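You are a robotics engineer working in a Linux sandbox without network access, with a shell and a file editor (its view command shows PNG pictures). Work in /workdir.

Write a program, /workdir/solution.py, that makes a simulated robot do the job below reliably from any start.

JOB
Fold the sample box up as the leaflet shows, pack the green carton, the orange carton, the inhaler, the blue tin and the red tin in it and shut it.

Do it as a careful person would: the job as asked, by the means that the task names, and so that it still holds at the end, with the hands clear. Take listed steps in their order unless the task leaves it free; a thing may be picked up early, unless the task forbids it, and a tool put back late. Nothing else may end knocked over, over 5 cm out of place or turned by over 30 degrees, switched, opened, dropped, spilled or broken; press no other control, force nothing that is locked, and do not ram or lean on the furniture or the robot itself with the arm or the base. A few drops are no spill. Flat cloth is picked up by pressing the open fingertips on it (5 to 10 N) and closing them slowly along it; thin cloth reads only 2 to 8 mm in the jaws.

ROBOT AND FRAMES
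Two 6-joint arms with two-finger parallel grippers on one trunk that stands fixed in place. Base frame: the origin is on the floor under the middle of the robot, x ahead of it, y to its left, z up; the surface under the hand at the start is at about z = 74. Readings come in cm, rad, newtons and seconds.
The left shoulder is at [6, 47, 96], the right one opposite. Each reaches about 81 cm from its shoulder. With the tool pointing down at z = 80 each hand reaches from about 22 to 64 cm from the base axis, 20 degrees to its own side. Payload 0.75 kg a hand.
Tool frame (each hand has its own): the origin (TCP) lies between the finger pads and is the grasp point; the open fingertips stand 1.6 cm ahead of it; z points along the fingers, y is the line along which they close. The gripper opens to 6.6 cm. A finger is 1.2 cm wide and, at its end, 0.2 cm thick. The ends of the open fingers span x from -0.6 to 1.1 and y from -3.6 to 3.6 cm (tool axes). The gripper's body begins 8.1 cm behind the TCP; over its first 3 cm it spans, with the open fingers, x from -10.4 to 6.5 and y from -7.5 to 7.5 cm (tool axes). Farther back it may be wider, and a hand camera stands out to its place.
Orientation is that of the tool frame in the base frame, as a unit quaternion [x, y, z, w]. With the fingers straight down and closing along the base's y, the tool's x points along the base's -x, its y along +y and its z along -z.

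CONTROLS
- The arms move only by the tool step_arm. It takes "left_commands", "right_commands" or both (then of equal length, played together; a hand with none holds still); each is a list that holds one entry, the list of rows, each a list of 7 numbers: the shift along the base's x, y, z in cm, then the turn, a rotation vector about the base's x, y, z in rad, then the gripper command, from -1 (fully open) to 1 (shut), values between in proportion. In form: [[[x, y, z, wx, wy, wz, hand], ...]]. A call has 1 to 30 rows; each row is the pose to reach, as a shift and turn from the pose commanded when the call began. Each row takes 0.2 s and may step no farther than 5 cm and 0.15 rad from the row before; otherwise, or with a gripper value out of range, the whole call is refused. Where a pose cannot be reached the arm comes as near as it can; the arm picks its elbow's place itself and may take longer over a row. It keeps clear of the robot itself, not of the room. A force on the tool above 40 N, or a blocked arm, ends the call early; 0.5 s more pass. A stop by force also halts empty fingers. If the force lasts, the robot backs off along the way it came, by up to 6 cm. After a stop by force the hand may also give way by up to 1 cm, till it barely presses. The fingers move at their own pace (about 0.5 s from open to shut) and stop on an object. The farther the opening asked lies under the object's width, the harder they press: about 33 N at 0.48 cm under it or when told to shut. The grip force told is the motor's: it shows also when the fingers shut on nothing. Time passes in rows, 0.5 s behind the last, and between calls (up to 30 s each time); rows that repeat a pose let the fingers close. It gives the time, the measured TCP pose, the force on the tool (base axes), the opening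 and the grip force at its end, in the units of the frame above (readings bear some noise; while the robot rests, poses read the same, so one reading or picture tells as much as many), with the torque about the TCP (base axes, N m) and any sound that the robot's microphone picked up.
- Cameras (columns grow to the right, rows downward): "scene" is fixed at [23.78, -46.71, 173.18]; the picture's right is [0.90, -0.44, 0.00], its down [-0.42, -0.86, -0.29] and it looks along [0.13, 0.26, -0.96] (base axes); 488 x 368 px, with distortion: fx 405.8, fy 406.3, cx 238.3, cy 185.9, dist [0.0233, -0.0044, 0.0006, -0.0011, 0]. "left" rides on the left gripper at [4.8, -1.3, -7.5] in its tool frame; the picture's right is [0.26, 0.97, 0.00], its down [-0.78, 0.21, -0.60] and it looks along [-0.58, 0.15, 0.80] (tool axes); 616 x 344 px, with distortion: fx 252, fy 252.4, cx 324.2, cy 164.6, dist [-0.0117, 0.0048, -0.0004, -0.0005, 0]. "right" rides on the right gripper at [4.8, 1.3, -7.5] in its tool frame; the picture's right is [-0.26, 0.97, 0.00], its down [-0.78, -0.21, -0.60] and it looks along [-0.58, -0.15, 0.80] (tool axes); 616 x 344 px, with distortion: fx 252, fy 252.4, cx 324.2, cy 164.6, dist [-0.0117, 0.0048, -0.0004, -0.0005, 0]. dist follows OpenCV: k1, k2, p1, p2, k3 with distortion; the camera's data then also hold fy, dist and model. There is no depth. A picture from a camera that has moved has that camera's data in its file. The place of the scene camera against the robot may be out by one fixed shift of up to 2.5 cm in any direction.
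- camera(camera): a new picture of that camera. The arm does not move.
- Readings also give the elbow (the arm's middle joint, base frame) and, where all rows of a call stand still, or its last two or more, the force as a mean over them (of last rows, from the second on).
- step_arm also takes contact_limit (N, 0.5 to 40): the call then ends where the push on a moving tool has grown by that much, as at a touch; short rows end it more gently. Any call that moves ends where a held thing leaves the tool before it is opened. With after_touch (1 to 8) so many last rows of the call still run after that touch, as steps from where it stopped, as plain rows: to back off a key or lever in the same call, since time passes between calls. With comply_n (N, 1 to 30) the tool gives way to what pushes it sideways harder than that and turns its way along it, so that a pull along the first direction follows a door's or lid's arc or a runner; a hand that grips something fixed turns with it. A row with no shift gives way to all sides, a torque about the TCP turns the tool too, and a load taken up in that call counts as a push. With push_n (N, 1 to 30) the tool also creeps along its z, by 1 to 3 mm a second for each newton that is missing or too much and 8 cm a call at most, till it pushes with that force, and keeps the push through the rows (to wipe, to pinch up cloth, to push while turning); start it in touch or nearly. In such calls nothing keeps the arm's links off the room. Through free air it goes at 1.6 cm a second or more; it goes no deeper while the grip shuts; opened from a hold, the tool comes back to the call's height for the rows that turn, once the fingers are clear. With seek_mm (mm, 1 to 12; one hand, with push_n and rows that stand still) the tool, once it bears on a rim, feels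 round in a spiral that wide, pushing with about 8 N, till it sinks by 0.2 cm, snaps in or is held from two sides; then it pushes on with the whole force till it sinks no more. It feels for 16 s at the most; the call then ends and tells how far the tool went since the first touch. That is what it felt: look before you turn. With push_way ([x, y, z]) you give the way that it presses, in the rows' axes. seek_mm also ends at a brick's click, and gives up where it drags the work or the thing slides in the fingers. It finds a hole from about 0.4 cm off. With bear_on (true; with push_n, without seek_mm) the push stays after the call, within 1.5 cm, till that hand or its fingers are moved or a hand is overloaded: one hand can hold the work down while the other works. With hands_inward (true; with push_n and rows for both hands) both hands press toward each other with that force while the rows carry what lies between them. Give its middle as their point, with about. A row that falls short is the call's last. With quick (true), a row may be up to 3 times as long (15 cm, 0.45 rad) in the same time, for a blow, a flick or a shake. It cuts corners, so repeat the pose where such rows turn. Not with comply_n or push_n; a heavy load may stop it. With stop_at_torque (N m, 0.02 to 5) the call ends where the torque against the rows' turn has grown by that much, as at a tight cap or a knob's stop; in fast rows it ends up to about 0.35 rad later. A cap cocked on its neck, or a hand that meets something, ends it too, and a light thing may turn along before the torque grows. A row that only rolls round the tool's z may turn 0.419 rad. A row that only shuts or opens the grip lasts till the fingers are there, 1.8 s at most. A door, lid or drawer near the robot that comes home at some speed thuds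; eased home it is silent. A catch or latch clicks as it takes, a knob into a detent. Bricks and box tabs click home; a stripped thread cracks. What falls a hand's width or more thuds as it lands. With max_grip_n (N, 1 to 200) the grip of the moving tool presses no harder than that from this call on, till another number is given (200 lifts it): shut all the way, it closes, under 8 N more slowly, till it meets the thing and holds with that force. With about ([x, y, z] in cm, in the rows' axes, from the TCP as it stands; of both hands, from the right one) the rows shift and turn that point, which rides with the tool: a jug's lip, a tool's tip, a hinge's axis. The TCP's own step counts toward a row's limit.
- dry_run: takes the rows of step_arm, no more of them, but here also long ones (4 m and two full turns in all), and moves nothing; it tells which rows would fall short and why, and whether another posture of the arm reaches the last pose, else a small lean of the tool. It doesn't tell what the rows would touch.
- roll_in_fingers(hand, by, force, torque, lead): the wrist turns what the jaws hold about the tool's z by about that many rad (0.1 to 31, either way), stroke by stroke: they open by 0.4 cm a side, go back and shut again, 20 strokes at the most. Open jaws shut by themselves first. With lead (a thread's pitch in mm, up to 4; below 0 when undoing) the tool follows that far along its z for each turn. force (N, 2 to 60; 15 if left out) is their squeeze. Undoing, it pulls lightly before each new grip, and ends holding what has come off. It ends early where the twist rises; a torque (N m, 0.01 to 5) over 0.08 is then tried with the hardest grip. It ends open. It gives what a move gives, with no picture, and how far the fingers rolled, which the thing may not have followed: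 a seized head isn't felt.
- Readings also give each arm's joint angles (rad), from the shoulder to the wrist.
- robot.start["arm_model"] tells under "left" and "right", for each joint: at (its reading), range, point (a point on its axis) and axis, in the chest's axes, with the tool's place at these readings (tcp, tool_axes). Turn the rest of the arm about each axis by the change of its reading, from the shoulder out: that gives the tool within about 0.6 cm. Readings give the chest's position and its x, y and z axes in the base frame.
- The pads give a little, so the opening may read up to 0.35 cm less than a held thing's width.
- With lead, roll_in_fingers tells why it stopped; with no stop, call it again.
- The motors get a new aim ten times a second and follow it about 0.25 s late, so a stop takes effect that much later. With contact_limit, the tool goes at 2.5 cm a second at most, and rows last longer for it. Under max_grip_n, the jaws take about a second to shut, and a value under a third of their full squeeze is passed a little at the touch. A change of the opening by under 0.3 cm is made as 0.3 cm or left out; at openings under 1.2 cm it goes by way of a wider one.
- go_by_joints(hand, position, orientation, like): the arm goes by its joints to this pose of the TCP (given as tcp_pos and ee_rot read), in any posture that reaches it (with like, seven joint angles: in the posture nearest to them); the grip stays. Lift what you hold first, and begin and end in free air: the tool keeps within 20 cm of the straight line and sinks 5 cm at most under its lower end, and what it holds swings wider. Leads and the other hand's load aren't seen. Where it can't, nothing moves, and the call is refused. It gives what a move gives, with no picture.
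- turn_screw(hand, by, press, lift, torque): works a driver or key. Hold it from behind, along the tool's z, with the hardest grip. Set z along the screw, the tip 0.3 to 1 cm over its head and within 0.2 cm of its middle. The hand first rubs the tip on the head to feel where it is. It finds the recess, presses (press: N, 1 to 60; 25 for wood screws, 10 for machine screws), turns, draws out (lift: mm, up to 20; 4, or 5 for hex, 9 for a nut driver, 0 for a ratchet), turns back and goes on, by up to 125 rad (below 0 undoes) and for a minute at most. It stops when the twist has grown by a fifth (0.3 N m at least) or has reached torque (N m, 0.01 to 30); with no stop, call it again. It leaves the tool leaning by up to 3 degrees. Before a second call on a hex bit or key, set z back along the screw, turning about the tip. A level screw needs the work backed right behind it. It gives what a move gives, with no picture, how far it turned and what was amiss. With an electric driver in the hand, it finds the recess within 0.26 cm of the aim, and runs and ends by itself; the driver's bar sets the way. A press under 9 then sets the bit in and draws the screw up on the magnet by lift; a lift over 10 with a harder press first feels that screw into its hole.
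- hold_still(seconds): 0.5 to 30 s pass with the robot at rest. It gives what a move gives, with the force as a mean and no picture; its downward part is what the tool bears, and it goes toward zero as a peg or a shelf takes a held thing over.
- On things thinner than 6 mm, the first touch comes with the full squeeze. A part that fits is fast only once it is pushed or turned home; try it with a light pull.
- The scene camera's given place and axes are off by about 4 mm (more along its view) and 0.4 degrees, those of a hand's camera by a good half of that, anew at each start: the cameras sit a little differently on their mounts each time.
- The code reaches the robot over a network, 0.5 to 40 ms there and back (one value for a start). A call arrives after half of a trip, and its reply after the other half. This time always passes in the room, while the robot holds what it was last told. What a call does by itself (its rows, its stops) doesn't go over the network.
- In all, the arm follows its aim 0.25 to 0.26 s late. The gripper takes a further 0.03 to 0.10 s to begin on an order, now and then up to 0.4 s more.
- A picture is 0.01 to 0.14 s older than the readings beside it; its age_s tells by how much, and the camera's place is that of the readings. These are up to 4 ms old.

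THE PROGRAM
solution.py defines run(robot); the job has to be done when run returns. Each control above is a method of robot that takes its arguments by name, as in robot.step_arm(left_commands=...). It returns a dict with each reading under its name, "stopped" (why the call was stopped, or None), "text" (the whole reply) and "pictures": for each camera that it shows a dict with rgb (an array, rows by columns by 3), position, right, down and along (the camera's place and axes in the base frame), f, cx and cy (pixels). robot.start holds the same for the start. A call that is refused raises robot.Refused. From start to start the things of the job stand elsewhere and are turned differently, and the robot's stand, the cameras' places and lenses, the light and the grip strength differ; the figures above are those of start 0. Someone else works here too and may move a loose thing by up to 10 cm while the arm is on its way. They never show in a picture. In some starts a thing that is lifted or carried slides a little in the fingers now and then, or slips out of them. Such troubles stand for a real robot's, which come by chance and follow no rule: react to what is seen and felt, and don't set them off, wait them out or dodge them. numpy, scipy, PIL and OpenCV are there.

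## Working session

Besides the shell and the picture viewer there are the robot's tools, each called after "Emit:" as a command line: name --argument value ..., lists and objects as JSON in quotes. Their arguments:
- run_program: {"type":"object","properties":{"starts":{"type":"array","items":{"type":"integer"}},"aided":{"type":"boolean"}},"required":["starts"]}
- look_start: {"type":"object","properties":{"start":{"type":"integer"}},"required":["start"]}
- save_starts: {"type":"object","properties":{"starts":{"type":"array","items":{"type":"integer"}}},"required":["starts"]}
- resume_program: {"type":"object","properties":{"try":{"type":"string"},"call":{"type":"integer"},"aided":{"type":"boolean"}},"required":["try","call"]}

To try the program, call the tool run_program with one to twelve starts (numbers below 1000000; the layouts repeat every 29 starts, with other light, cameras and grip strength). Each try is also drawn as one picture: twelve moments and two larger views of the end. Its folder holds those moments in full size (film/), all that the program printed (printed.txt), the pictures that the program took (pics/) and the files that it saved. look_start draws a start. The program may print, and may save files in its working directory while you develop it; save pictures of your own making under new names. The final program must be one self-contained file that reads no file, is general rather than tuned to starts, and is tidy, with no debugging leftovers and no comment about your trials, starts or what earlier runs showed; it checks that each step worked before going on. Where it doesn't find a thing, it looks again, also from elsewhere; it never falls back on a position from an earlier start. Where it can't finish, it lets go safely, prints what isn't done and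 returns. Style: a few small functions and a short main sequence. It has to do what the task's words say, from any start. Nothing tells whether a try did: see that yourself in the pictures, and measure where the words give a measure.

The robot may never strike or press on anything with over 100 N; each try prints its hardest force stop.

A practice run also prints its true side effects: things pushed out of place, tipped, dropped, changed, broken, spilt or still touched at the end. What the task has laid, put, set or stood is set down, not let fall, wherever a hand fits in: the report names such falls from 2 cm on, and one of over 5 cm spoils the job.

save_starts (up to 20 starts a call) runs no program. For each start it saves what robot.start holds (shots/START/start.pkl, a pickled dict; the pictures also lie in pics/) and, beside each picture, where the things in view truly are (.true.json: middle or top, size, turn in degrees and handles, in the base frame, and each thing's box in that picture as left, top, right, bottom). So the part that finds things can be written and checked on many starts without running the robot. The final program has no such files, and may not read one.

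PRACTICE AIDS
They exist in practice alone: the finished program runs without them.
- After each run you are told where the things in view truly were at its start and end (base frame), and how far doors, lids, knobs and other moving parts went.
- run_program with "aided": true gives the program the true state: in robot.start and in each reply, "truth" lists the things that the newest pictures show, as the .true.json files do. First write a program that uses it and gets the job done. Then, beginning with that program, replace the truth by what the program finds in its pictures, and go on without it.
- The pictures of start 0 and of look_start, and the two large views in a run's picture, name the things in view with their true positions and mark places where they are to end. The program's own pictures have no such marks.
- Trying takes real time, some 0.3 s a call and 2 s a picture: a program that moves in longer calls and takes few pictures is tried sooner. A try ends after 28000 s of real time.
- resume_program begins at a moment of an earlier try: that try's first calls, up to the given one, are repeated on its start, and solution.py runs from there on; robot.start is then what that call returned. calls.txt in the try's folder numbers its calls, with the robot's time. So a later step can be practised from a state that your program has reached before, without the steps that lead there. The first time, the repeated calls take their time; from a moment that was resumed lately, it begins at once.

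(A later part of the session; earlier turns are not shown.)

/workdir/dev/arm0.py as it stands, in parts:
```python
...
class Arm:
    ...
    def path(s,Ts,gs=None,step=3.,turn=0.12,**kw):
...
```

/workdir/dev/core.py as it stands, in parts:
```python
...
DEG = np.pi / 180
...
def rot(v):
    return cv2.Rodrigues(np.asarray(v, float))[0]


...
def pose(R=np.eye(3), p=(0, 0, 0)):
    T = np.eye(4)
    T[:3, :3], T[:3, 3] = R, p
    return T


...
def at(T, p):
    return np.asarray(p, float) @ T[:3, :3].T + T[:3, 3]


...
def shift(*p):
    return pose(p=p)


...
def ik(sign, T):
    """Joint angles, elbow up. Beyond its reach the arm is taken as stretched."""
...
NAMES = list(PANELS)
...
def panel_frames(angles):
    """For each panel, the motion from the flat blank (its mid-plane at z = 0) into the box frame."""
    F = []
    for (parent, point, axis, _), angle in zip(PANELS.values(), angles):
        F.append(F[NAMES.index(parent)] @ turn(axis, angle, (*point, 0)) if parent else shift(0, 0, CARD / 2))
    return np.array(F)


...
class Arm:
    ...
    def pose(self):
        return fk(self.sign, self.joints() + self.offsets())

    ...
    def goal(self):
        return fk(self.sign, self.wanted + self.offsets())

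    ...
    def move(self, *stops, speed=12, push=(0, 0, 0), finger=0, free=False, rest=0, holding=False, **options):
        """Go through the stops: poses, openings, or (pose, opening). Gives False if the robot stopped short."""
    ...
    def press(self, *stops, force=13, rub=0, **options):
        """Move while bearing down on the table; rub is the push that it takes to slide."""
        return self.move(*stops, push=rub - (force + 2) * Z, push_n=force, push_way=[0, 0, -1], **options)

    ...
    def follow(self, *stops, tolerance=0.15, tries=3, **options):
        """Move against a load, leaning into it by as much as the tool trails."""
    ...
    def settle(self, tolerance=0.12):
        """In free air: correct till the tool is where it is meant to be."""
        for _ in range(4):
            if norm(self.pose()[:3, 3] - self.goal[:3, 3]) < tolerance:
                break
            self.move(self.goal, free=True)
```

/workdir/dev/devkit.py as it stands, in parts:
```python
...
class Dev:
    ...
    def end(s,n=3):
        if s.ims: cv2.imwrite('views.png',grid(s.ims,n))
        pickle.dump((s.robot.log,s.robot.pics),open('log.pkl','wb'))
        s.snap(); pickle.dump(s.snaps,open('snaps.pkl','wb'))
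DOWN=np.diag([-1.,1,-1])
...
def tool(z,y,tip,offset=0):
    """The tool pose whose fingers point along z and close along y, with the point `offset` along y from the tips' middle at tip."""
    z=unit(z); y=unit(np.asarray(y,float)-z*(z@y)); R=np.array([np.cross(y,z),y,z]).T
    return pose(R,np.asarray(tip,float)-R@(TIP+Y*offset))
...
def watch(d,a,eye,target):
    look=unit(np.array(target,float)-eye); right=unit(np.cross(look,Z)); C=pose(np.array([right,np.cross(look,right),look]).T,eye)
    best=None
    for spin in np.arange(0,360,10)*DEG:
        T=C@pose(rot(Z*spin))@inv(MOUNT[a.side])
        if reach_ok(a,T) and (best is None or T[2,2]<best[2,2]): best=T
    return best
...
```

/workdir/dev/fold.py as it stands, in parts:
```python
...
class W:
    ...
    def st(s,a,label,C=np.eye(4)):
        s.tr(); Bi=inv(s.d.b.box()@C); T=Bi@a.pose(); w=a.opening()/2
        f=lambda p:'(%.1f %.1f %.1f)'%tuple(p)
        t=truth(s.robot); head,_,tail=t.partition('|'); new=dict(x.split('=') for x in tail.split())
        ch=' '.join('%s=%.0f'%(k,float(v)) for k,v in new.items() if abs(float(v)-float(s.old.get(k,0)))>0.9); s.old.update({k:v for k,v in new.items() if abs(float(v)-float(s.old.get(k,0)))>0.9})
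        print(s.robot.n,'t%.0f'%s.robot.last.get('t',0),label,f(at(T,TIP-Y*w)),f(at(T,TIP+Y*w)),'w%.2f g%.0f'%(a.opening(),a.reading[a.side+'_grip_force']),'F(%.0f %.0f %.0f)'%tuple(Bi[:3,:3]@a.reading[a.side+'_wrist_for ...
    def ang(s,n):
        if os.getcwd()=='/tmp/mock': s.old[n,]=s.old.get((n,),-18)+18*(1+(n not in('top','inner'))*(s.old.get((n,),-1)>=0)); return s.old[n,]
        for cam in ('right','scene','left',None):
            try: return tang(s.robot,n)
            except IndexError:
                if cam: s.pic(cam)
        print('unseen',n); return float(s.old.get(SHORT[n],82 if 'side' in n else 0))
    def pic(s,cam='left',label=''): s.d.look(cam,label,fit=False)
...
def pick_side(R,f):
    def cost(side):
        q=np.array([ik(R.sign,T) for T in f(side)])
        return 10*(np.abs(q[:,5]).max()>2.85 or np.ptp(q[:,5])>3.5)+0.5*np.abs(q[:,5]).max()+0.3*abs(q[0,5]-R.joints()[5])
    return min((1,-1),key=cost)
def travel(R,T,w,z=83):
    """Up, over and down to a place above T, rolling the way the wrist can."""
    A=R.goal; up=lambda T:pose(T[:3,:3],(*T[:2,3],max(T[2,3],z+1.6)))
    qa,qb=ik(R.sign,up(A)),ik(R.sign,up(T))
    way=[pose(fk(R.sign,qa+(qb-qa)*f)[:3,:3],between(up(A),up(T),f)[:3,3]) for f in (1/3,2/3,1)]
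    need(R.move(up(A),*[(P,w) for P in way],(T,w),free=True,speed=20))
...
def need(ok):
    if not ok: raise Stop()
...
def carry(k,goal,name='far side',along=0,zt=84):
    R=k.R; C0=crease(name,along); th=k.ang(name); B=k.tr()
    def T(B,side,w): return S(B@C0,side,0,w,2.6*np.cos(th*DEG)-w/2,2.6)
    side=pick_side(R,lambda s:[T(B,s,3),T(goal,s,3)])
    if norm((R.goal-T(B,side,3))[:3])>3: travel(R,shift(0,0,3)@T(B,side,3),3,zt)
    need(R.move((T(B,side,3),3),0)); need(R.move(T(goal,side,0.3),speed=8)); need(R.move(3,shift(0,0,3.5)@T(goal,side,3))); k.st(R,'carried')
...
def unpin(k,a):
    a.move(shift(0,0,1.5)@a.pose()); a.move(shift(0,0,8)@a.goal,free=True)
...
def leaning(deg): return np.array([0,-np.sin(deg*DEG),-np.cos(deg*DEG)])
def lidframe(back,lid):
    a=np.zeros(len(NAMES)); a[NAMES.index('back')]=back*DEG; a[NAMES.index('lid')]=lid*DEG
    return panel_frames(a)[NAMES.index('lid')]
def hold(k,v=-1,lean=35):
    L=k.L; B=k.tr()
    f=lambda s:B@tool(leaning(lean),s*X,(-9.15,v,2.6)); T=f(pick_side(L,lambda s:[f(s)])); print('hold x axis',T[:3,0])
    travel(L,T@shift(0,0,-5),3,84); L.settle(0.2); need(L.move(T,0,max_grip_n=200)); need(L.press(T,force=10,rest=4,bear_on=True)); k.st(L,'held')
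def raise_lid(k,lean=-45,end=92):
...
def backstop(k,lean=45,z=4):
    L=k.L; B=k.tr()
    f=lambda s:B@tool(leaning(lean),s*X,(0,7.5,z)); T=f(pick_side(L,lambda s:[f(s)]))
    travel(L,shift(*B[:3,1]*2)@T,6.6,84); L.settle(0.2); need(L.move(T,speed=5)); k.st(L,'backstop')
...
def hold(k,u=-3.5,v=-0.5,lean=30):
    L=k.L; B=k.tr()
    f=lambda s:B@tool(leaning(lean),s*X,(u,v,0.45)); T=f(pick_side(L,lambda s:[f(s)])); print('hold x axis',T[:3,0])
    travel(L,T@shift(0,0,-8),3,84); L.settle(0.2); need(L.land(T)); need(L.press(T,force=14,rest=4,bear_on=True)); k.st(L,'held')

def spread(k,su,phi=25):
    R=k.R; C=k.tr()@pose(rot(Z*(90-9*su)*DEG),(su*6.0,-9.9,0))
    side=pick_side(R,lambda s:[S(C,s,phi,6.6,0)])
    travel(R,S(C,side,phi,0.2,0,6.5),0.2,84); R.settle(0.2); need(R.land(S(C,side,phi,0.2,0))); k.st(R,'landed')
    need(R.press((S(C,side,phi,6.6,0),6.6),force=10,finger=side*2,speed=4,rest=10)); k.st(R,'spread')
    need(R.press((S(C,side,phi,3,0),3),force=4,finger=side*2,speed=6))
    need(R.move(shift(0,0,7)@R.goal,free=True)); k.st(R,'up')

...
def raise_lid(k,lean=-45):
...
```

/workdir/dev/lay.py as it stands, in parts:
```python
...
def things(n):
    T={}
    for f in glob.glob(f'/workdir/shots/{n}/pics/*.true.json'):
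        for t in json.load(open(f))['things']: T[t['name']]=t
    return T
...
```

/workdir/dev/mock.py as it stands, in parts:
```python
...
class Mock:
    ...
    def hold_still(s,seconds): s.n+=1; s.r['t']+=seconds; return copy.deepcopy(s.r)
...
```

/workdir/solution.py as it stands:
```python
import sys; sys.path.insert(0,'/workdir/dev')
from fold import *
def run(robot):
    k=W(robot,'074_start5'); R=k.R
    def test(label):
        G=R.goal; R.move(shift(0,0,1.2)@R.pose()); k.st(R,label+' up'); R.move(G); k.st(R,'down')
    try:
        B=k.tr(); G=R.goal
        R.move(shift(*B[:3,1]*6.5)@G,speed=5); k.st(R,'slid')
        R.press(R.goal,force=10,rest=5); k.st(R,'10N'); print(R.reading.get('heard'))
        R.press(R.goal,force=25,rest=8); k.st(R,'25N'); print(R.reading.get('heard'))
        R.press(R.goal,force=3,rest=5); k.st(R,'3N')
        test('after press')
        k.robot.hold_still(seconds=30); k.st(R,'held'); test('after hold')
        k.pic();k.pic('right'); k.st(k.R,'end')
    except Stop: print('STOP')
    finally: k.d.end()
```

```bash
cd /workdir; for r in 069 070 073; do cat runs/${r}_start5/solution.py; done; cat dev/mock.py; cat dev/lay.py
```

```text
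import sys; sys.path.insert(0,'/workdir/dev')
from fold import *
def run(robot):
    k=W(robot,'068_start5')
    try:
        for n in ('near wing',):
            lift(k,n,-20.1,4.06,goal=90,zt=81,end=172,r=2.8,N=13); k.pic()
        travel(k.R,pose(DOWN,(38,-46,95)),6.6,86); k.pic('right'); k.pic()
        k.pic('scene')
    except Stop: print('STOP')
    finally: k.d.end()
import sys; sys.path.insert(0,'/workdir/dev')
from fold import *
def run(robot):
    k=W(robot,'069_start5')
    try:
        lift(k,'flap',0,3.99,goal=90,zt=82,end=176,r=2.8,N=13); k.pic()
        travel(k.L,pose(DOWN,(30,18,102)),6.6,92)
        carry(k,pose(rot(Z*8*DEG),(32,-14,74)))
        travel(k.R,pose(DOWN,(38,-36,95)),6.6,86); k.pic('right')
        hold(k); k.pic(); raise_lid(k); let_go(k,k.L); k.pic()
        backstop(k); k.pic(); shut(k)
        k.R.move(shift(0,0,1)@k.R.goal); k.st(k.R,'up');k.R.move(shift(0,0,8)@k.R.goal); k.st(k.R,'up'); k.pic();k.pic('right'); k.st(k.R,'end')
    except Stop: print('STOP')
    finally: k.d.end()
import sys; sys.path.insert(0,'/workdir/dev')
from fold import *
def run(robot):
    k=W(robot,'070_start5')
    try:
        travel(k.L,watch(k.d,k.L,np.array([28,6,104.]),(32,-20,74)),6.6,92); k.pic()
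        spread(k,1); k.pic(); spread(k,-1); k.pic()
        travel(k.R,pose(DOWN,(38,-36,95)),6.6,86); k.pic('right')
        hold(k); k.pic(); raise_lid(k); unpin(k,k.L); k.pic()
        backstop(k); k.pic(); shut(k)
        k.R.move(shift(0,0,1)@k.R.goal); k.st(k.R,'up');k.R.move(shift(0,0,8)@k.R.goal); k.st(k.R,'up'); k.pic();k.pic('right'); k.st(k.R,'end')
    except Stop: print('STOP')
    finally: k.d.end()
"""python dev/mock.py RUN CALL: run solution.py against a kinematic stand-in, to catch errors and unreachable poses."""
import sys,os,pickle,runpy,copy; sys.path.insert(0,'/workdir/dev')
from core import *
out=sys.stdout
class Mock:
    class Refused(Exception): pass
    def __init__(s,run,call):
        log,pics=pickle.load(open(f'/workdir/runs/{run}/log.pkl','rb')); s.pics=pics
        r=min(log,key=lambda e:abs(e[0]-call))[3]; s.r=copy.deepcopy(r); s.start=copy.deepcopy(r); s.aim={}; s.n=call
        sn=pickle.load(open(f'/workdir/runs/{run}/snaps.pkl','rb')); d=min(sn.values(),key=lambda v:abs(v['t']-r['t']))
        s.aim={'right':d['R']['aim'],'left':d['L']['aim']}
    def step_arm(s,**kw):
        s.n+=1
        for side in SIGN:
            if not kw.get(side+'_commands'): continue
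            rows=kw.get(side+'_commands')
            if not rows: continue
            rows=np.array(rows[0]); assert len(rows)<=30; A=s.aim[side]; prev=np.zeros(7); bad=None
            for w in rows:
                if norm(w[:3]-prev[:3])>5 or norm(rotvec(rot(w[3:6])@rot(prev[3:6]).T))>0.15: raise s.Refused('far')
                prev=w; T=pose(rot(w[3:6])@A[:3,:3],A[:3,3]+w[:3]); q=ik(SIGN[side],T)
                if q[2]<0.3 or (q<LIMITS[:,0]).any() or (q>LIMITS[:,1]).any() or q[4]<0.15: bad=q
            if bad is not None: print('call',s.n,side,'LIMIT',bad.round(2),file=out)
            s.aim[side]=T; q=q+SAG*loads(SIGN[side],q,np.zeros(3),0)[0]
            s.r[side+'_joint angles']=list(np.insert(q,2,0)); s.r[side+'_gripper_width']=round(max(0.2,(1-w[6])*3.3),2)
        s.r['t']+=0.5+0.2*len(rows); s.r['stopped']=None; s.r['text']=''
        return copy.deepcopy(s.r)
    def dry_run(s,**kw): return dict(text='')
    def hold_still(s,seconds): s.n+=1; s.r['t']+=seconds; return copy.deepcopy(s.r)
    def camera(s,camera):
        s.n+=1; return dict(pictures={camera:s.pics[-1][2]},truth=s.r.get('truth'),text='')
os.makedirs('/tmp/mock',exist_ok=True); m=Mock(sys.argv[1],int(sys.argv[2])); os.chdir('/tmp/mock')
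runpy.run_path('/workdir/solution.py')['run'](m); print('mock ok; calls',m.n,'t',round(m.r['t']),file=out)
import json,glob,sys; sys.path.insert(0,'/workdir/dev')
from core import *
ims=[]
def things(n):
    T={}
    for f in glob.glob(f'/workdir/shots/{n}/pics/*.true.json'):
        for t in json.load(open(f))['things']: T[t['name']]=t
    return T
if __name__=='__main__':
  for n in range(29):
    T=things(n); im=np.full((300,240,3),255,np.uint8); S=2.7
    px=lambda P:np.c_[(np.asarray(P)[:,0]-2)*S,(50-np.asarray(P)[:,1])*S*0.95].round().astype(np.int32)
    b=T['sample box']; B=pose(rot(Z*(b['yaw']-180)*DEG),b['centre'])
    cv2.rectangle(im,(0,0),(int(15.5*S),300),(200,200,200),-1)
    for p in PANELS.values(): cv2.polylines(im,[px(at(B,np.c_[np.array(p[3]),np.zeros(len(p[3]))]))],True,(30,90,160),1)
    for k,t in T.items():
        if k.startswith('sample box') or 'goal' in k: continue
        s=np.array(t['size'][:2])/2; M=pose(rot(Z*t['yaw']*DEG),t['centre'])
        cv2.polylines(im,[px(at(M,[(a*s[0],c*s[1],0) for a,c in((1,1),(1,-1),(-1,-1),(-1,1))]))],True,(0,0,0) if 'board' in k else (0,150,0) if 'leaf' in k else (200,0,0),1)
    for r,c in ((58,(0,0,255)),(72,(150,150,255))):
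        a=np.linspace(-1.6,0,30)
        cv2.polylines(im,[px(np.c_[6+r*np.cos(a),47+r*np.sin(a)])],False,c,1)
    a=np.linspace(1.6,0,30); cv2.polylines(im,[px(np.c_[6+58*np.cos(a),-47+58*np.sin(a)])],False,(255,0,255),1)
    cv2.putText(im,str(n),(3,16),0,0.6,(0,0,0),2); ims.append(im)
  from devkit import grid
  cv2.imwrite('/workdir/m.png',grid(ims,8))
```

View /workdir/m.png

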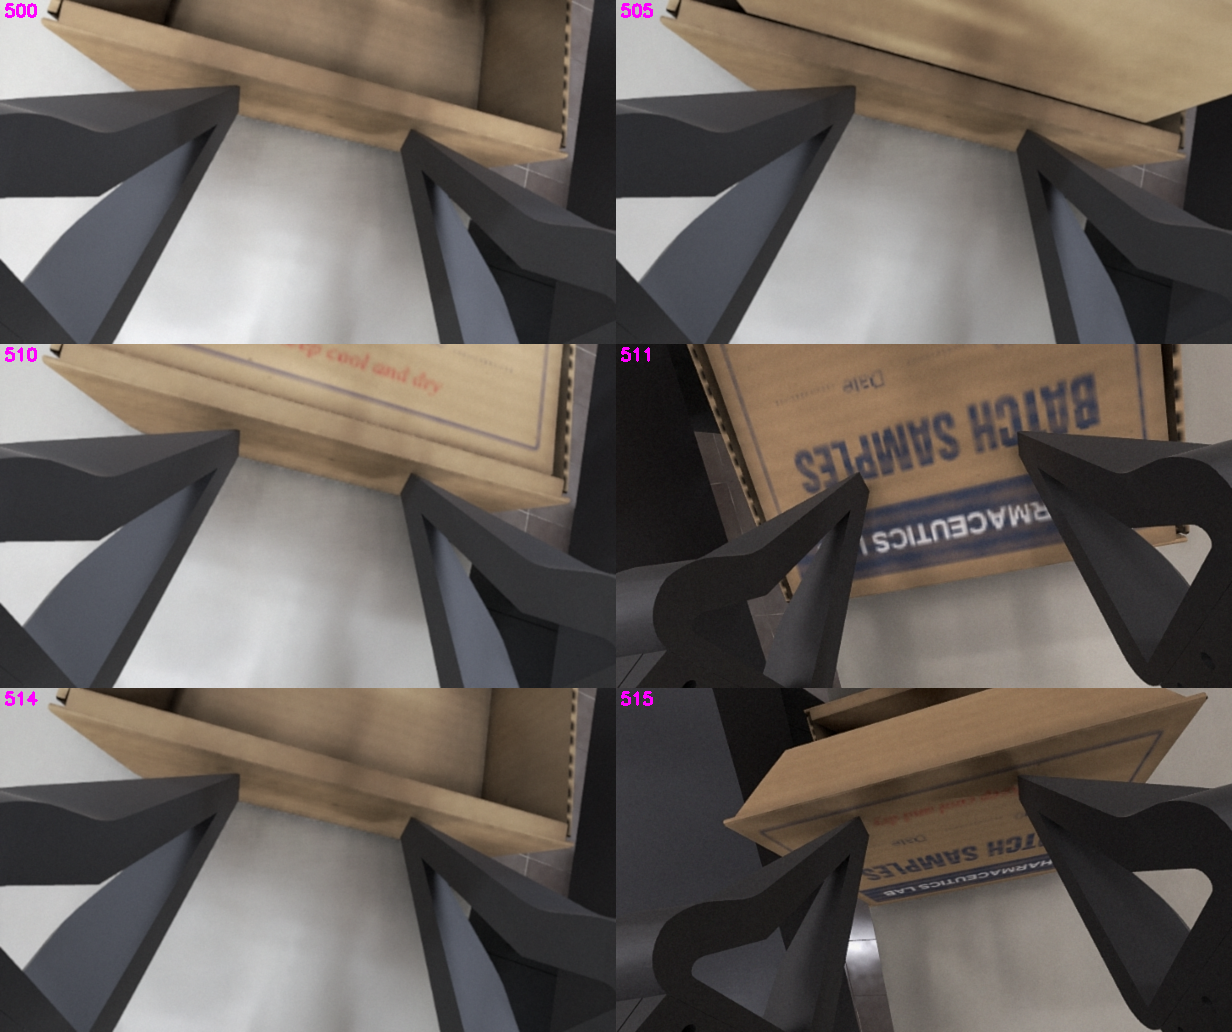

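```bash
cd /workdir; cat >> dev/fold.py <<'E'

def flapframe(b,l,f):
    a=np.zeros(len(NAMES)); a[NAMES.index('back')]=b*DEG; a[NAMES.index('lid')]=l*DEG; a[NAMES.index('flap')]=f*DEG
    return panel_frames(a)[NAMES.index('flap')]
def lower(k,rho=4.2,l1=62):
    R=k.R; B=k.tr(); b0,l0=k.ang('back') or 40,k.ang('lid') or 30
    def spot(b,l,gap=0): return at(lidframe(b,l),(0,-12.04-rho,-0.25-gap))
    def f(s,b,l,gap=0): return B@tool(leaning(-55+25*max(0,b+l-70)/75),s*X,spot(b,l,gap))
    def astride(t,l,lean,w): return B@tool(leaning(-lean),t*Y,spot(90,l),t*w/2),w
    s=pick_side(R,lambda s:[f(s,b0,l0),f(s,90,55)]); T=f(s,b0,l0,1)
    t=min((1,-1),key=lambda t:abs(ik(1,astride(t,55,25,0.2)[0])[5]-ik(1,f(s,90,55))[5])+abs(ik(1,astride(t,55,25,0.2)[0])[5]))
    travel(R,shift(*B[:3,1]*-5)@T,0.2,97); need(R.move(T,free=True)); R.settle(0.2)
    for b,l in ((b0,l0),(65,l0+3),(90,l0+10),(90,55)):
        ok=R.follow(f(s,b,l),speed=6,tries=2); k.st(R,'%d %d'%(b,l)); need(ok)
    need(R.move(astride(t,55,25,0.2),astride(t,55,25,6.4),speed=8)); k.st(R,'rolled')
    for v in (-8.2,-7.5):
        d=spot(90,l1)[1:]-(v,4.1); need(R.follow(astride(t,l1,np.arctan2(d[1],d[0])/DEG,norm(d)),speed=6,tries=2)); k.st(R,'astride')
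def tuck(k,l1=62,r=2.2):
    L=k.L; B=k.tr(); f0=k.ang('flap'); s=np.sign(L.goal[:3,1]@B[:3,0])
    def T(p,lean=45): return B@tool(leaning(lean),s*X,p)
    def on(l,f,gap=0): return T(at(flapframe(90,l,f),(0,-25.36-r,-0.25-gap)))
    need(L.move(T((0,10.5,5)),T((0,10.5,10.5)),on(l1,f0,1.2),free=True)); L.settle(0.2); k.st(L,'ready')
    for l,f in ((l1,f0),(l1,80),(l1+2,95),(l1+4,108),(l1+9,108),(l1+14,104)):
        ok=L.follow(on(l,f),speed=5,tries=2); k.st(L,'%d %d'%(l,f)); need(ok)
    k.pic('left'); k.pic('right')
    need(L.move(L.goal@shift(0,0,-2),speed=5)); k.st(L,'off')
    need(L.move(T((0,7,10.5),30),T((0,4,10),30),free=True)); k.st(L,'over')
    need(L.move(T((0,4,5.3),30),speed=5)); k.st(L,'down'); need(L.press(L.goal,force=5,rest=4)); k.st(L,'pressed')
    unpin(k,L); k.st(L,'left up')
    R=k.R; need(R.move(6.6,shift(*-B[:3,1]+Z)@R.goal,shift(*-4*B[:3,1]+8*Z)@R.goal,free=True)); k.st(R,'right up')
E
cat > solution.py <<'E'
import sys; sys.path.insert(0,'/workdir/dev')
from fold import *
def run(robot):
    k=W(robot,'069_start5')
    try:
        travel(k.L,watch(k.d,k.L,np.array([28,6,104.]),(32,-20,74)),6.6,92)
        carry(k,pose(rot(Z*8*DEG),(32,-14,74)))
        spread(k,1); spread(k,-1)
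        travel(k.R,pose(DOWN,(38,-36,95)),6.6,86); k.pic('right')
        hold(k); raise_lid(k); unpin(k,k.L)
        backstop(k); k.pic(); lower(k); k.pic(); k.pic('right'); tuck(k)
        k.pic();k.pic('right'); k.robot.hold_still(seconds=30); k.st(k.R,'end'); k.pic('scene')
    except Stop: print('STOP')
    finally: k.d.end()
E
tail -3 runs/069_start5/calls.txt; python dev/mock.py 069_start5 427; tail -5 /tmp/mock/log.txt
```

```text
425 676.0 s camera
426 676.0 s camera
427 676.0 s camera
call 470 right LIMIT [ 0.9   1.28  0.2  -0.74  2.18  1.99]
call 471 right LIMIT [ 0.9   1.28  0.2  -0.74  2.18  1.99]
call 474 right LIMIT [ 0.87  1.29  0.2  -0.77  2.15  1.96]
mock ok; calls 534 t 838
525 t806 left up (3.1 4.4 15.6) (-3.5 4.4 15.6) w6.60 g0 F(-0 -0 0) [37.7, -11.5, 74.2] 11  
  ! 526  ['']
526 t808 right up (0.7 -12.1 12.9) (0.6 -6.9 17.0) w6.60 g0 F(-6 1 -3) [37.7, -11.5, 74.2] 11  
  ! 529  ['']
529 t838 end (0.7 -12.1 12.9) (0.6 -6.9 17.0) w6.60 g0 F(-6 1 -3) [37.7, -11.5, 74.2] 11  
```

Emit:
resume_program --try "069_start5" --call 427 --aided true

```text
start 5: the program ran to its end; ended at 824 s after 83 calls; force stops 0; side effects: ws box flap is still touched; picture: runs/076_start5/film.png
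truly, at the start (base frame, cm): sample box middle [37.1, -15.0, 74.1], turned -174.0 degrees; green carton middle [53.1, 24.6, 75.8], turned -61.0 degrees; sample box inside top [37.1, -15.2, 74.3], turned -174.0 degrees; orange carton middle [47.3, 21.4, 75.8], turned -61.0 degrees; inhaler middle [41.5, 17.7, 75.8], turned -61.0 degrees; blue tin middle [33.6, 18.1, 75.8], turned -61.0 degrees; red tin middle [37.1, 11.6, 75.8], turned -61.0 degrees; sample box front wall middle [36.0, -5.5, 74.1], turned to -0.0 degrees (shut 90.0, open 0.0); sample box wall top middle [35.7, -2.7, 74.1], turned to -0.0 degrees (shut 90.0, open 0.0); sample box inner wall middle [35.4, 0.0, 74.1], turned to 0.0 degrees (shut 90.0, open 0.0); sample box right front ear middle [24.5, -6.6, 74.1], turned to -0.0 degrees (shut 90.0, open 0.0); sample box right side middle [25.5, -16.3, 74.1], turned to 0.0 degrees (shut 90.0, open 0.0); sample box left front ear middle [47.5, -4.1, 74.1], turned to -0.0 degrees (shut 90.0, open 0.0); sample box left side middle [48.6, -13.8, 74.1], turned to 0.0 degrees (shut 90.0, open 0.0); sample box back wall middle [38.2, -24.6, 74.1], turned to -0.0 degrees (shut 90.0, open 0.0); sample box right back ear middle [26.6, -25.8, 74.1], turned to 0.0 degrees (shut 90.0, open 0.0)
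truly, at the end (base frame, cm): sample box middle [30.5, -13.7, 74.1], turned -173.0 degrees; green carton middle [53.1, 24.6, 75.8], turned -61.0 degrees; orange carton middle [47.3, 21.4, 75.8], turned -61.0 degrees; inhaler middle [41.5, 17.7, 75.8], turned -61.0 degrees; blue tin middle [33.6, 18.1, 75.8], turned -61.0 degrees; red tin middle [37.1, 11.6, 75.8], turned -61.0 degrees; sample box lid flap middle [30.1, -10.8, 87.4], turned to 72.7 degrees (shut 90.0, open 0.0); sample box lid middle [30.9, -17.2, 83.7], turned to 58.0 degrees (shut 90.0, open 0.0); sample box wall top middle [29.6, -6.9, 79.1], turned to 83.4 degrees (shut 90.0, open 0.0); sample box right lid wing middle [22.2, -16.8, 82.6], turned to 92.6 degrees (shut 90.0, open 0.0); sample box inner wall middle [29.7, -7.3, 76.7], turned to 95.7 degrees (shut 90.0, open 0.0); sample box left lid wing middle [39.3, -14.7, 82.6], turned to 90.5 degrees (shut 90.0, open 0.0); sample box back wall middle [31.4, -21.4, 76.6], turned to 76.9 degrees (shut 90.0, open 0.0); sample box right side middle [21.3, -14.8, 76.6], turned to 88.9 degrees (shut 90.0, open 0.0); sample box leaflet middle [67.1, -26.5, 87.3], turned -86.0 degrees; sample board middle [43.6, 19.4, 74.4], turned -61.0 degrees
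truly, parts that move: sample box front wall turns from 90 (shut) to 0 (open) degrees: -0 at the start, -0 to 89.5 on the way, 89.4 at the end; sample box wall top turns from 90 (shut) to 0 (open) degrees: -0 at the start, -0 to 83.4 on the way, 83.4 at the end; sample box inner wall turns from 90 (shut) to 0 (open) degrees: 0 at the start, 0 to 96.9 on the way, 95.7 at the end; sample box right front ear turns from 90 (shut) to 0 (open) degrees: -0 at the start, -0 to -0 on the way, -0 at the end; sample box right side turns from 90 (shut) to 0 (open) degrees: 0 at the start, 0 to 88.9 on the way, 88.9 at the end; sample box left front ear turns from 90 (shut) to 0 (open) degrees: -0 at the start, -0 to -0 on the way, -0 at the end; sample box left side turns from 90 (shut) to 0 (open) degrees: 0 at the start, 0 to 89.5 on the way, 89.1 at the end; sample box back wall turns from 90 (shut) to 0 (open) degrees: -0 at the start, -0.1 to 90.5 on the way, 76.9 at the end
```

```bash
cd /workdir; cat $(ls -d runs/* | tail -1)/log.txt | cut -c1-220
```

```text
resumed at 423
428 t687 carried (10.9 0.2 6.2) (7.9 0.3 6.2) w2.99 g0 F(0 1 -6) [31.3, -14.2, 74.2] 8  front=90 top=82 inner=97 FS=90 FBE=70 FW=97 NS=89 NBE=65
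431 t694 landed (5.7 -10.0 0.3) (5.8 -9.9 0.4) w0.13 g0 F(-0 -1 11) [31.3, -14.2, 74.1] 8  flap=65 NW=93
432 t698 spread (5.8 -9.9 0.4) (6.7 -4.1 3.1) w6.49 g0 F(-3 -0 12) [31.4, -14.4, 74.1] 7  FBE=149
434 t700 up (5.9 -10.1 8.4) (6.4 -7.4 9.7) w3.02 g0 F(0 0 -6) [31.5, -13.9, 74.2] 8  FBE=83
438 t705 landed (-6.1 -10.2 0.4) (-6.2 -10.1 0.4) w0.18 g0 F(1 -2 9) [31.5, -13.9, 74.2] 8  
439 t709 spread (-6.1 -10.2 0.4) (-6.9 -4.3 3.1) w6.47 g0 F(1 -0 9) [31.5, -14.1, 74.2] 8  NBE=159
441 t712 up (-5.5 -10.1 7.7) (-5.9 -7.4 9.0) w2.96 g0 F(0 1 -6) [30.9, -13.9, 74.2] 8  NBE=88
hold x axis [-0.99 -0.14  0.  ] [1.21 1.1  0.8  0.11 0.85 1.29]
448 t723 held (-3.9 -0.6 0.3) (-3.9 -0.4 0.2) w0.14 g0 F(2 -8 16) [30.9, -14.0, 74.1] 8  
x axis [-0.1   0.7   0.71]
450 t730 pinched (8.7 -19.4 2.2) (8.9 -19.4 2.2) w0.20 g27 F(2 -0 3) [30.9, -14.0, 74.1] 7  FW=91
451 t733 raised (8.8 -6.9 12.4) (9.0 -6.9 12.4) w0.20 g27 F(-7 -9 -3) [30.8, -14.0, 74.2] 7  back=78 lid=6 FBE=89
453 t738 raised (8.8 -4.8 12.1) (9.0 -4.8 12.1) w0.20 g27 F(-8 -11 -3) [30.8, -14.0, 74.2] 7  back=87 NBE=89
455 t0 raised (8.8 -4.8 12.1) (9.0 -4.8 12.1) w0.20 g27 F(-8 -11 -3) [30.8, -14.0, 74.2] 7  
456 t742 lid bent (8.7 -8.3 10.9) (8.9 -8.3 10.9) w0.20 g27 F(0 4 5) [30.8, -14.0, 74.1] 7  back=47 lid=44 FBE=86 NBE=88
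457 t743 back (8.8 -10.9 11.4) (9.0 -10.9 11.4) w0.20 g26 F(8 6 -2) [30.8, -14.0, 74.1] 7  back=49 lid=20
458 t745 let go (7.3 -7.8 16.8) (10.3 -7.7 16.8) w2.99 g0 F(1 1 -5) [30.8, -14.0, 74.1] 7  back=42
462 t752 backstop (3.4 7.8 3.8) (-3.2 7.8 3.8) w6.60 g0 F(-3 7 3) [30.7, -14.0, 74.1] 7  back=41
unseen back
472 t762 40 19 (-0.2 -12.9 7.0) (0.1 -12.9 7.0) w0.29 g0 F(5 -1 -6) [30.7, -14.1, 74.1] 7  back=46
473 t763 65 22 (-0.1 -9.7 8.8) (0.2 -9.7 8.8) w0.29 g0 F(0 -1 -6) [30.7, -14.1, 74.1] 7  back=67 lid=24
475 t765 90 29 (-0.0 -5.3 8.8) (0.3 -5.3 8.8) w0.29 g0 F(0 -2 -6) [30.7, -14.1, 74.3] 7 tilt 1  back=90 lid=31 NBE=90
477 t767 90 55 (-0.2 -4.1 7.5) (0.1 -4.1 7.5) w0.29 g0 F(-5 -6 3) [30.9, -14.0, 74.1] 7  lid=54
478 t771 rolled (0.3 -9.0 5.1) (0.3 -3.1 7.8) w6.46 g0 F(2 0 6) [30.1, -14.2, 74.1] 7  top=83 inner=96 lid=57
480 t774 astride (0.3 -7.8 4.1) (0.3 -3.2 7.2) w5.56 g1 F(-4 -1 5) [30.1, -14.2, 74.1] 7  lid=63
481 t775 astride (0.4 -7.2 4.1) (0.4 -3.3 7.2) w4.98 g0 F(-0 0 5) [30.3, -14.2, 74.1] 7  
484 t777 ready (3.3 7.2 11.0) (-3.3 7.1 11.0) w6.60 g0 F(-4 7 2) [30.3, -14.1, 74.1] 7  
485 t778 62 64 (3.3 6.5 10.1) (-3.3 6.5 10.1) w6.60 g0 F(-2 6 3) [30.3, -14.1, 74.1] 7  
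486 t778 62 80 (3.4 6.1 9.7) (-3.2 6.2 9.6) w6.60 g0 F(-2 9 4) [30.4, -14.2, 74.1] 7  flap=74
488 t780 64 95 (3.4 5.9 8.9) (-3.2 5.9 8.9) w6.60 g0 F(-1 8 5) [30.4, -14.2, 74.1] 7  back=87 lid=68 flap=88
490 t781 66 108 (3.3 5.5 8.2) (-3.3 5.6 8.2) w6.60 g0 F(-2 9 4) [30.4, -14.2, 74.1] 7  back=86 flap=103
491 t782 71 108 (3.1 5.8 7.1) (-3.5 5.8 7.1) w6.60 g0 F(1 1 3) [30.4, -14.2, 74.1] 7  
493 t784 76 104 (3.1 6.0 5.9) (-3.5 6.0 5.9) w6.60 g0 F(-0 2 3) [30.4, -14.2, 74.1] 7  flap=97
496 t785 off (3.1 7.5 7.2) (-3.5 7.6 7.2) w6.60 g0 F(4 -9 -7) [30.4, -14.2, 74.1] 7  back=88 lid=65 flap=60
497 t786 over (3.1 4.9 8.2) (-3.5 4.9 8.3) w6.60 g0 F(-5 20 -6) [30.9, -13.9, 74.1] 7  back=90 lid=48 flap=106
498 t788 down (3.0 3.7 5.5) (-3.6 3.7 5.5) w6.60 g0 F(-1 6 4) [30.6, -14.0, 74.1] 7  back=84 lid=67 flap=126 NBE=89
499 t789 pressed (2.8 4.0 3.6) (-3.8 4.1 3.6) w6.60 g0 F(-1 3 8) [30.6, -14.0, 74.1] 7  lid=68 flap=114
501 t791 left up (3.2 4.5 11.0) (-3.4 4.5 11.0) w6.60 g0 F(1 6 -9) [30.6, -14.0, 74.1] 7  back=88 lid=60 flap=135
502 t793 right up (0.3 -12.3 11.6) (0.4 -7.2 15.7) w6.58 g0 F(1 1 -6) [30.4, -13.6, 74.1] 7  back=84 lid=62 flap=73
505 t824 end (0.4 -12.2 11.6) (0.4 -7.1 15.7) w6.58 g0 F(1 1 -6) [30.5, -13.7, 74.1] 7  back=77 lid=58
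```

```bash
cd /workdir; cat >> dev/fold.py <<'E'

def tuck(k,l1=62,r=2.2,rho=4.2):
    L,R=k.L,k.R; B=k.tr(); f0=k.ang('flap'); s=np.sign(L.goal[:3,1]@B[:3,0]); t=np.sign(R.goal[:3,1]@B[:3,1])
    def T(p,lean=45): return B@tool(leaning(lean),s*X,p)
    def on(l,f,gap=0): return T(at(flapframe(90,l,f),(0,-25.36-r,-0.25-gap)))
    def astride(l):
        U=at(lidframe(90,l),(0,-12.04-rho,-0.25)); d=U[1:]-(-7.5,4.1); w=norm(d)
        return B@tool(leaning(-np.arctan2(d[1],d[0])/DEG),t*Y,U,t*w/2),w
    need(L.move(T((0,10.5,5)),T((0,10.5,10.5)),on(l1,f0,1.2),free=True)); L.settle(0.2); k.st(L,'ready')
    for l,f in ((l1,85),(l1+4,108),(l1+9,108),(l1+14,104)):
        ok=L.follow(on(l,f),speed=5,tries=2); k.st(L,'%d %d'%(l,f)); need(ok)
        if l>l1: need(R.follow(astride(l),speed=5,tries=2)); k.st(R,'right')
    k.pic('left'); k.pic('right')
    need(L.move(L.goal@shift(0,0,-2),speed=5)); k.st(L,'off')
    need(R.follow(astride(84),astride(92),speed=5)); k.st(R,'down')
    need(R.move(6.6,shift(*-0.3*B[:3,1]+Z)@R.goal)); k.st(R,'right up')
    need(R.move(shift(*-4*B[:3,1]+8*Z)@R.goal,free=True)); k.st(R,'right up')
E
cat > solution.py <<'E'
import sys; sys.path.insert(0,'/workdir/dev')
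from fold import *
def run(robot):
    k=W(robot,'076_start5')
    try:
        tuck(k)
        k.pic();k.pic('right'); k.robot.hold_still(seconds=30); k.st(k.R,'end'); k.pic('scene')
    except Stop: print('STOP')
    finally: k.d.end()
E
grep -n -E " 77[3-6]\." runs/076_start5/calls.txt
```

```text
484:484 773.6 s step_arm
485:485 774.8 s step_arm
486:486 774.8 s camera
487:487 774.8 s camera
488:488 776.7 s step_arm
```

Emit:
resume_program --try "076_start5" --call 485 --aided true

```text
start 5: the program ran to its end; ended at 824 s after 25 calls; force stops 0; side effects: none; picture: runs/077_start5/film.png
truly, at the start (base frame, cm): sample box middle [37.1, -15.0, 74.1], turned -174.0 degrees; green carton middle [53.1, 24.6, 75.8], turned -61.0 degrees; sample box inside top [37.1, -15.2, 74.3], turned -174.0 degrees; orange carton middle [47.3, 21.4, 75.8], turned -61.0 degrees; inhaler middle [41.5, 17.7, 75.8], turned -61.0 degrees; blue tin middle [33.6, 18.1, 75.8], turned -61.0 degrees; red tin middle [37.1, 11.6, 75.8], turned -61.0 degrees; sample box front wall middle [36.0, -5.5, 74.1], turned to -0.0 degrees (shut 90.0, open 0.0); sample box wall top middle [35.7, -2.7, 74.1], turned to -0.0 degrees (shut 90.0, open 0.0); sample box inner wall middle [35.4, 0.0, 74.1], turned to 0.0 degrees (shut 90.0, open 0.0); sample box right front ear middle [24.5, -6.6, 74.1], turned to -0.0 degrees (shut 90.0, open 0.0); sample box right side middle [25.5, -16.3, 74.1], turned to 0.0 degrees (shut 90.0, open 0.0); sample box left front ear middle [47.5, -4.1, 74.1], turned to -0.0 degrees (shut 90.0, open 0.0); sample box left side middle [48.6, -13.8, 74.1], turned to 0.0 degrees (shut 90.0, open 0.0); sample box back wall middle [38.2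, -24.6, 74.1], turned to -0.0 degrees (shut 90.0, open 0.0); sample box right back ear middle [26.6, -25.8, 74.1], turned to 0.0 degrees (shut 90.0, open 0.0)
truly, at the end (base frame, cm): green carton middle [53.1, 24.6, 75.8], turned -61.0 degrees; sample box inside top [29.9, -13.8, 74.3], turned -173.0 degrees; orange carton middle [47.3, 21.4, 75.8], turned -61.0 degrees; inhaler middle [41.5, 17.7, 75.8], turned -61.0 degrees; blue tin middle [33.6, 18.1, 75.8], turned -61.0 degrees; red tin middle [37.1, 11.6, 75.8], turned -61.0 degrees; sample box wall top middle [29.1, -6.9, 79.1], turned to 83.4 degrees (shut 90.0, open 0.0); sample box lid flap middle [29.2, -7.7, 76.9], turned to 87.3 degrees (shut 90.0, open 0.0); sample box front wall middle [29.0, -6.5, 76.6], turned to 89.4 degrees (shut 90.0, open 0.0); sample box inner wall middle [29.1, -7.2, 76.7], turned to 95.7 degrees (shut 90.0, open 0.0); sample box lid middle [30.0, -14.3, 79.0], turned to 92.4 degrees (shut 90.0, open 0.0); sample box back wall middle [30.8, -20.8, 76.6], turned to 88.0 degrees (shut 90.0, open 0.0); sample box left lid wing middle [38.6, -13.0, 77.2], turned to 90.5 degrees (shut 90.0, open 0.0); sample box right lid wing middle [21.4, -15.1, 77.2], turned to 92.6 degrees (shut 90.0, open 0.0); sample box left side middle [39.0, -12.5, 76.6], turned to 89.3 degrees (shut 90.0, open 0.0); sample box right side middle [20.8, -14.8, 76.6], turned to 89.3 degrees (shut 90.0, open 0.0)
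truly, parts that move: sample box front wall turns from 90 (shut) to 0 (open) degrees: -0 at the start, -0 to 89.5 on the way, 89.4 at the end; sample box wall top turns from 90 (shut) to 0 (open) degrees: -0 at the start, -0 to 83.4 on the way, 83.4 at the end; sample box inner wall turns from 90 (shut) to 0 (open) degrees: 0 at the start, 0 to 96.9 on the way, 95.7 at the end; sample box right front ear turns from 90 (shut) to 0 (open) degrees: -0 at the start, -0 to -0 on the way, -0 at the end; sample box right side turns from 90 (shut) to 0 (open) degrees: 0 at the start, 0 to 89.3 on the way, 89.3 at the end; sample box left front ear turns from 90 (shut) to 0 (open) degrees: -0 at the start, -0 to -0 on the way, -0 at the end; sample box left side turns from 90 (shut) to 0 (open) degrees: 0 at the start, 0 to 89.5 on the way, 89.3 at the end; sample box back wall turns from 90 (shut) to 0 (open) degrees: -0 at the start, -0.1 to 90.5 on the way, 88 at the end
```

```bash
cd /workdir; cat $(ls -d runs/* | tail -1)/log.txt | cut -c1-220
```

```text
resumed at 481
482 t777 ready (3.3 7.2 11.0) (-3.3 7.1 11.0) w6.60 g0 F(-4 7 2) [30.3, -14.1, 74.1] 7  front=89 top=83 inner=96 back=90 lid=62 flap=65 FBE=90 FW=90 NBE=90 NW=93
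484 t778 62 85 (3.3 6.0 9.5) (-3.3 6.1 9.4) w6.60 g0 F(-3 11 5) [30.4, -14.2, 74.1] 7  back=90 lid=64 flap=80
486 t780 66 108 (3.3 5.5 8.3) (-3.3 5.6 8.3) w6.60 g0 F(-2 10 3) [30.4, -14.2, 74.1] 7  back=87 lid=67 flap=104
488 t782 right (0.2 -7.7 4.2) (0.3 -3.6 7.1) w4.98 g1 F(8 -1 -3) [30.3, -14.3, 74.1] 7  back=85 lid=71 flap=98
490 t783 71 108 (3.2 5.9 7.0) (-3.4 5.9 6.9) w6.60 g0 F(-1 4 3) [30.2, -14.3, 74.1] 7  flap=100
491 t784 right (0.2 -7.5 4.2) (0.3 -3.2 6.8) w4.99 g1 F(1 -4 -2) [30.1, -14.3, 74.1] 7  back=88 lid=73 flap=104
493 t786 76 104 (3.7 6.1 6.1) (-2.9 6.1 6.1) w6.60 g0 F(1 1 4) [30.1, -14.3, 74.1] 7  flap=103
494 t787 right (0.2 -7.4 4.2) (0.3 -3.0 6.5) w4.97 g0 F(-0 -3 -4) [30.1, -14.3, 74.1] 7  back=88 lid=76 flap=104
497 t788 off (3.7 7.0 7.8) (-2.9 7.1 7.8) w6.60 g0 F(4 -9 -6) [29.9, -14.1, 74.1] 7  flap=95
500 t791 down (0.3 -7.6 4.1) (0.3 -3.0 5.1) w4.72 g1 F(1 2 7) [29.9, -13.8, 74.1] 7  lid=92 flap=88
501 t792 right up (0.3 -9.6 4.8) (0.3 -3.1 6.3) w6.60 g0 F(7 4 -6) [29.9, -13.7, 74.1] 7  
502 t794 right up (0.2 -13.7 12.7) (0.2 -7.3 14.2) w6.60 g0 F(0 1 -6) [29.9, -13.7, 74.1] 7  FS=89
505 t824 end (0.2 -13.7 12.7) (0.2 -7.3 14.2) w6.60 g0 F(0 1 -6) [29.9, -13.7, 74.1] 7  
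```

```bash
cd /workdir; python dev/lay.py; python - <<'E'
import sys; sys.path.insert(0,'dev')
from lay import *
for n in range(29):
    T=things(n); b=T['sample box']; l=T.get('sample box leaflet'); d=T.get('sample board')
    print(n,b['centre'][:2],round((b['yaw']+360)%360-180),'| leaf',l and (l['centre'][:2],l['yaw']),'| board',d and (d['centre'][:2],d['yaw']))
print(l,d)
E
```

```text
0 [42.4, -26.6] 6 | leaf None | board ([39.2, 11.4], -164.0)
1 [32.9, -17.8] -22 | leaf None | board ([44.7, 22.5], -150.0)
2 [36.0, -31.3] -3 | leaf None | board ([40.9, 5.6], -159.0)
3 [34.4, -15.5] 21 | leaf None | board None
4 [32.2, -12.4] -30 | leaf None | board ([38.8, 23.4], -41.0)
5 [37.1, -15.0] 6 | leaf None | board None
6 [27.6, -22.7] -6 | leaf None | board ([48.2, 10.6], -41.0)
7 [27.1, -23.6] -24 | leaf None | board ([43.3, 13.7], -123.0)
8 [32.9, -15.7] -18 | leaf None | board ([44.3, 15.3], -151.0)
9 [29.8, -22.2] -14 | leaf None | board ([41.5, 14.8], -169.0)
10 [36.2, -8.1] 15 | leaf None | board ([46.0, 22.1], -129.0)
11 [34.5, -22.2] -7 | leaf None | board ([38.6, 16.0], 10.0)
12 [33.2, -6.6] -15 | leaf None | board None
13 [32.0, -14.3] 22 | leaf None | board ([41.0, 24.1], 128.0)
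14 [27.2, -24.1] -9 | leaf ([58.8, -31.2], -81.0) | board ([44.8, 15.8], -65.0)
15 [29.1, -16.8] 31 | leaf None | board None
16 [34.5, -11.6] -11 | leaf None | board ([36.6, 18.4], -86.0)
17 [29.6, -17.9] -8 | leaf None | board ([48.0, 21.4], 22.0)
18 [38.0, -9.3] -30 | leaf None | board ([36.7, 27.9], -134.0)
19 [38.9, -23.6] 20 | leaf None | board ([48.8, 10.7], -3.0)
20 [29.4, -17.5] -27 | leaf None | board ([45.4, 10.5], 87.0)
21 [36.7, -21.5] -2 | leaf None | board None
22 [43.7, -17.2] -2 | leaf None | board ([43.5, 23.7], -46.0)
23 [45.9, -25.8] -11 | leaf None | board None
24 [39.3, -24.9] -9 | leaf None | board None
25 [38.7, -10.5] 22 | leaf None | board ([54.4, 16.5], -91.0)
26 [43.6, -22.3] 11 | leaf None | board ([47.3, 10.8], -7.0)
27 [35.2, -19.9] -10 | leaf None | board None
28 [29.8, -12.0] 25 | leaf None | board ([43.3, 25.8], 138.0)
None {'name': 'sample board', 'centre': [43.3, 25.8, 74.4], 'size': [16.0, 28.0, 0.9], 'yaw': 138.0, 'tilt': 0, 'foot_top_z': [74.0, 74.9], 'box': [135, -19, 357, 175]}
```

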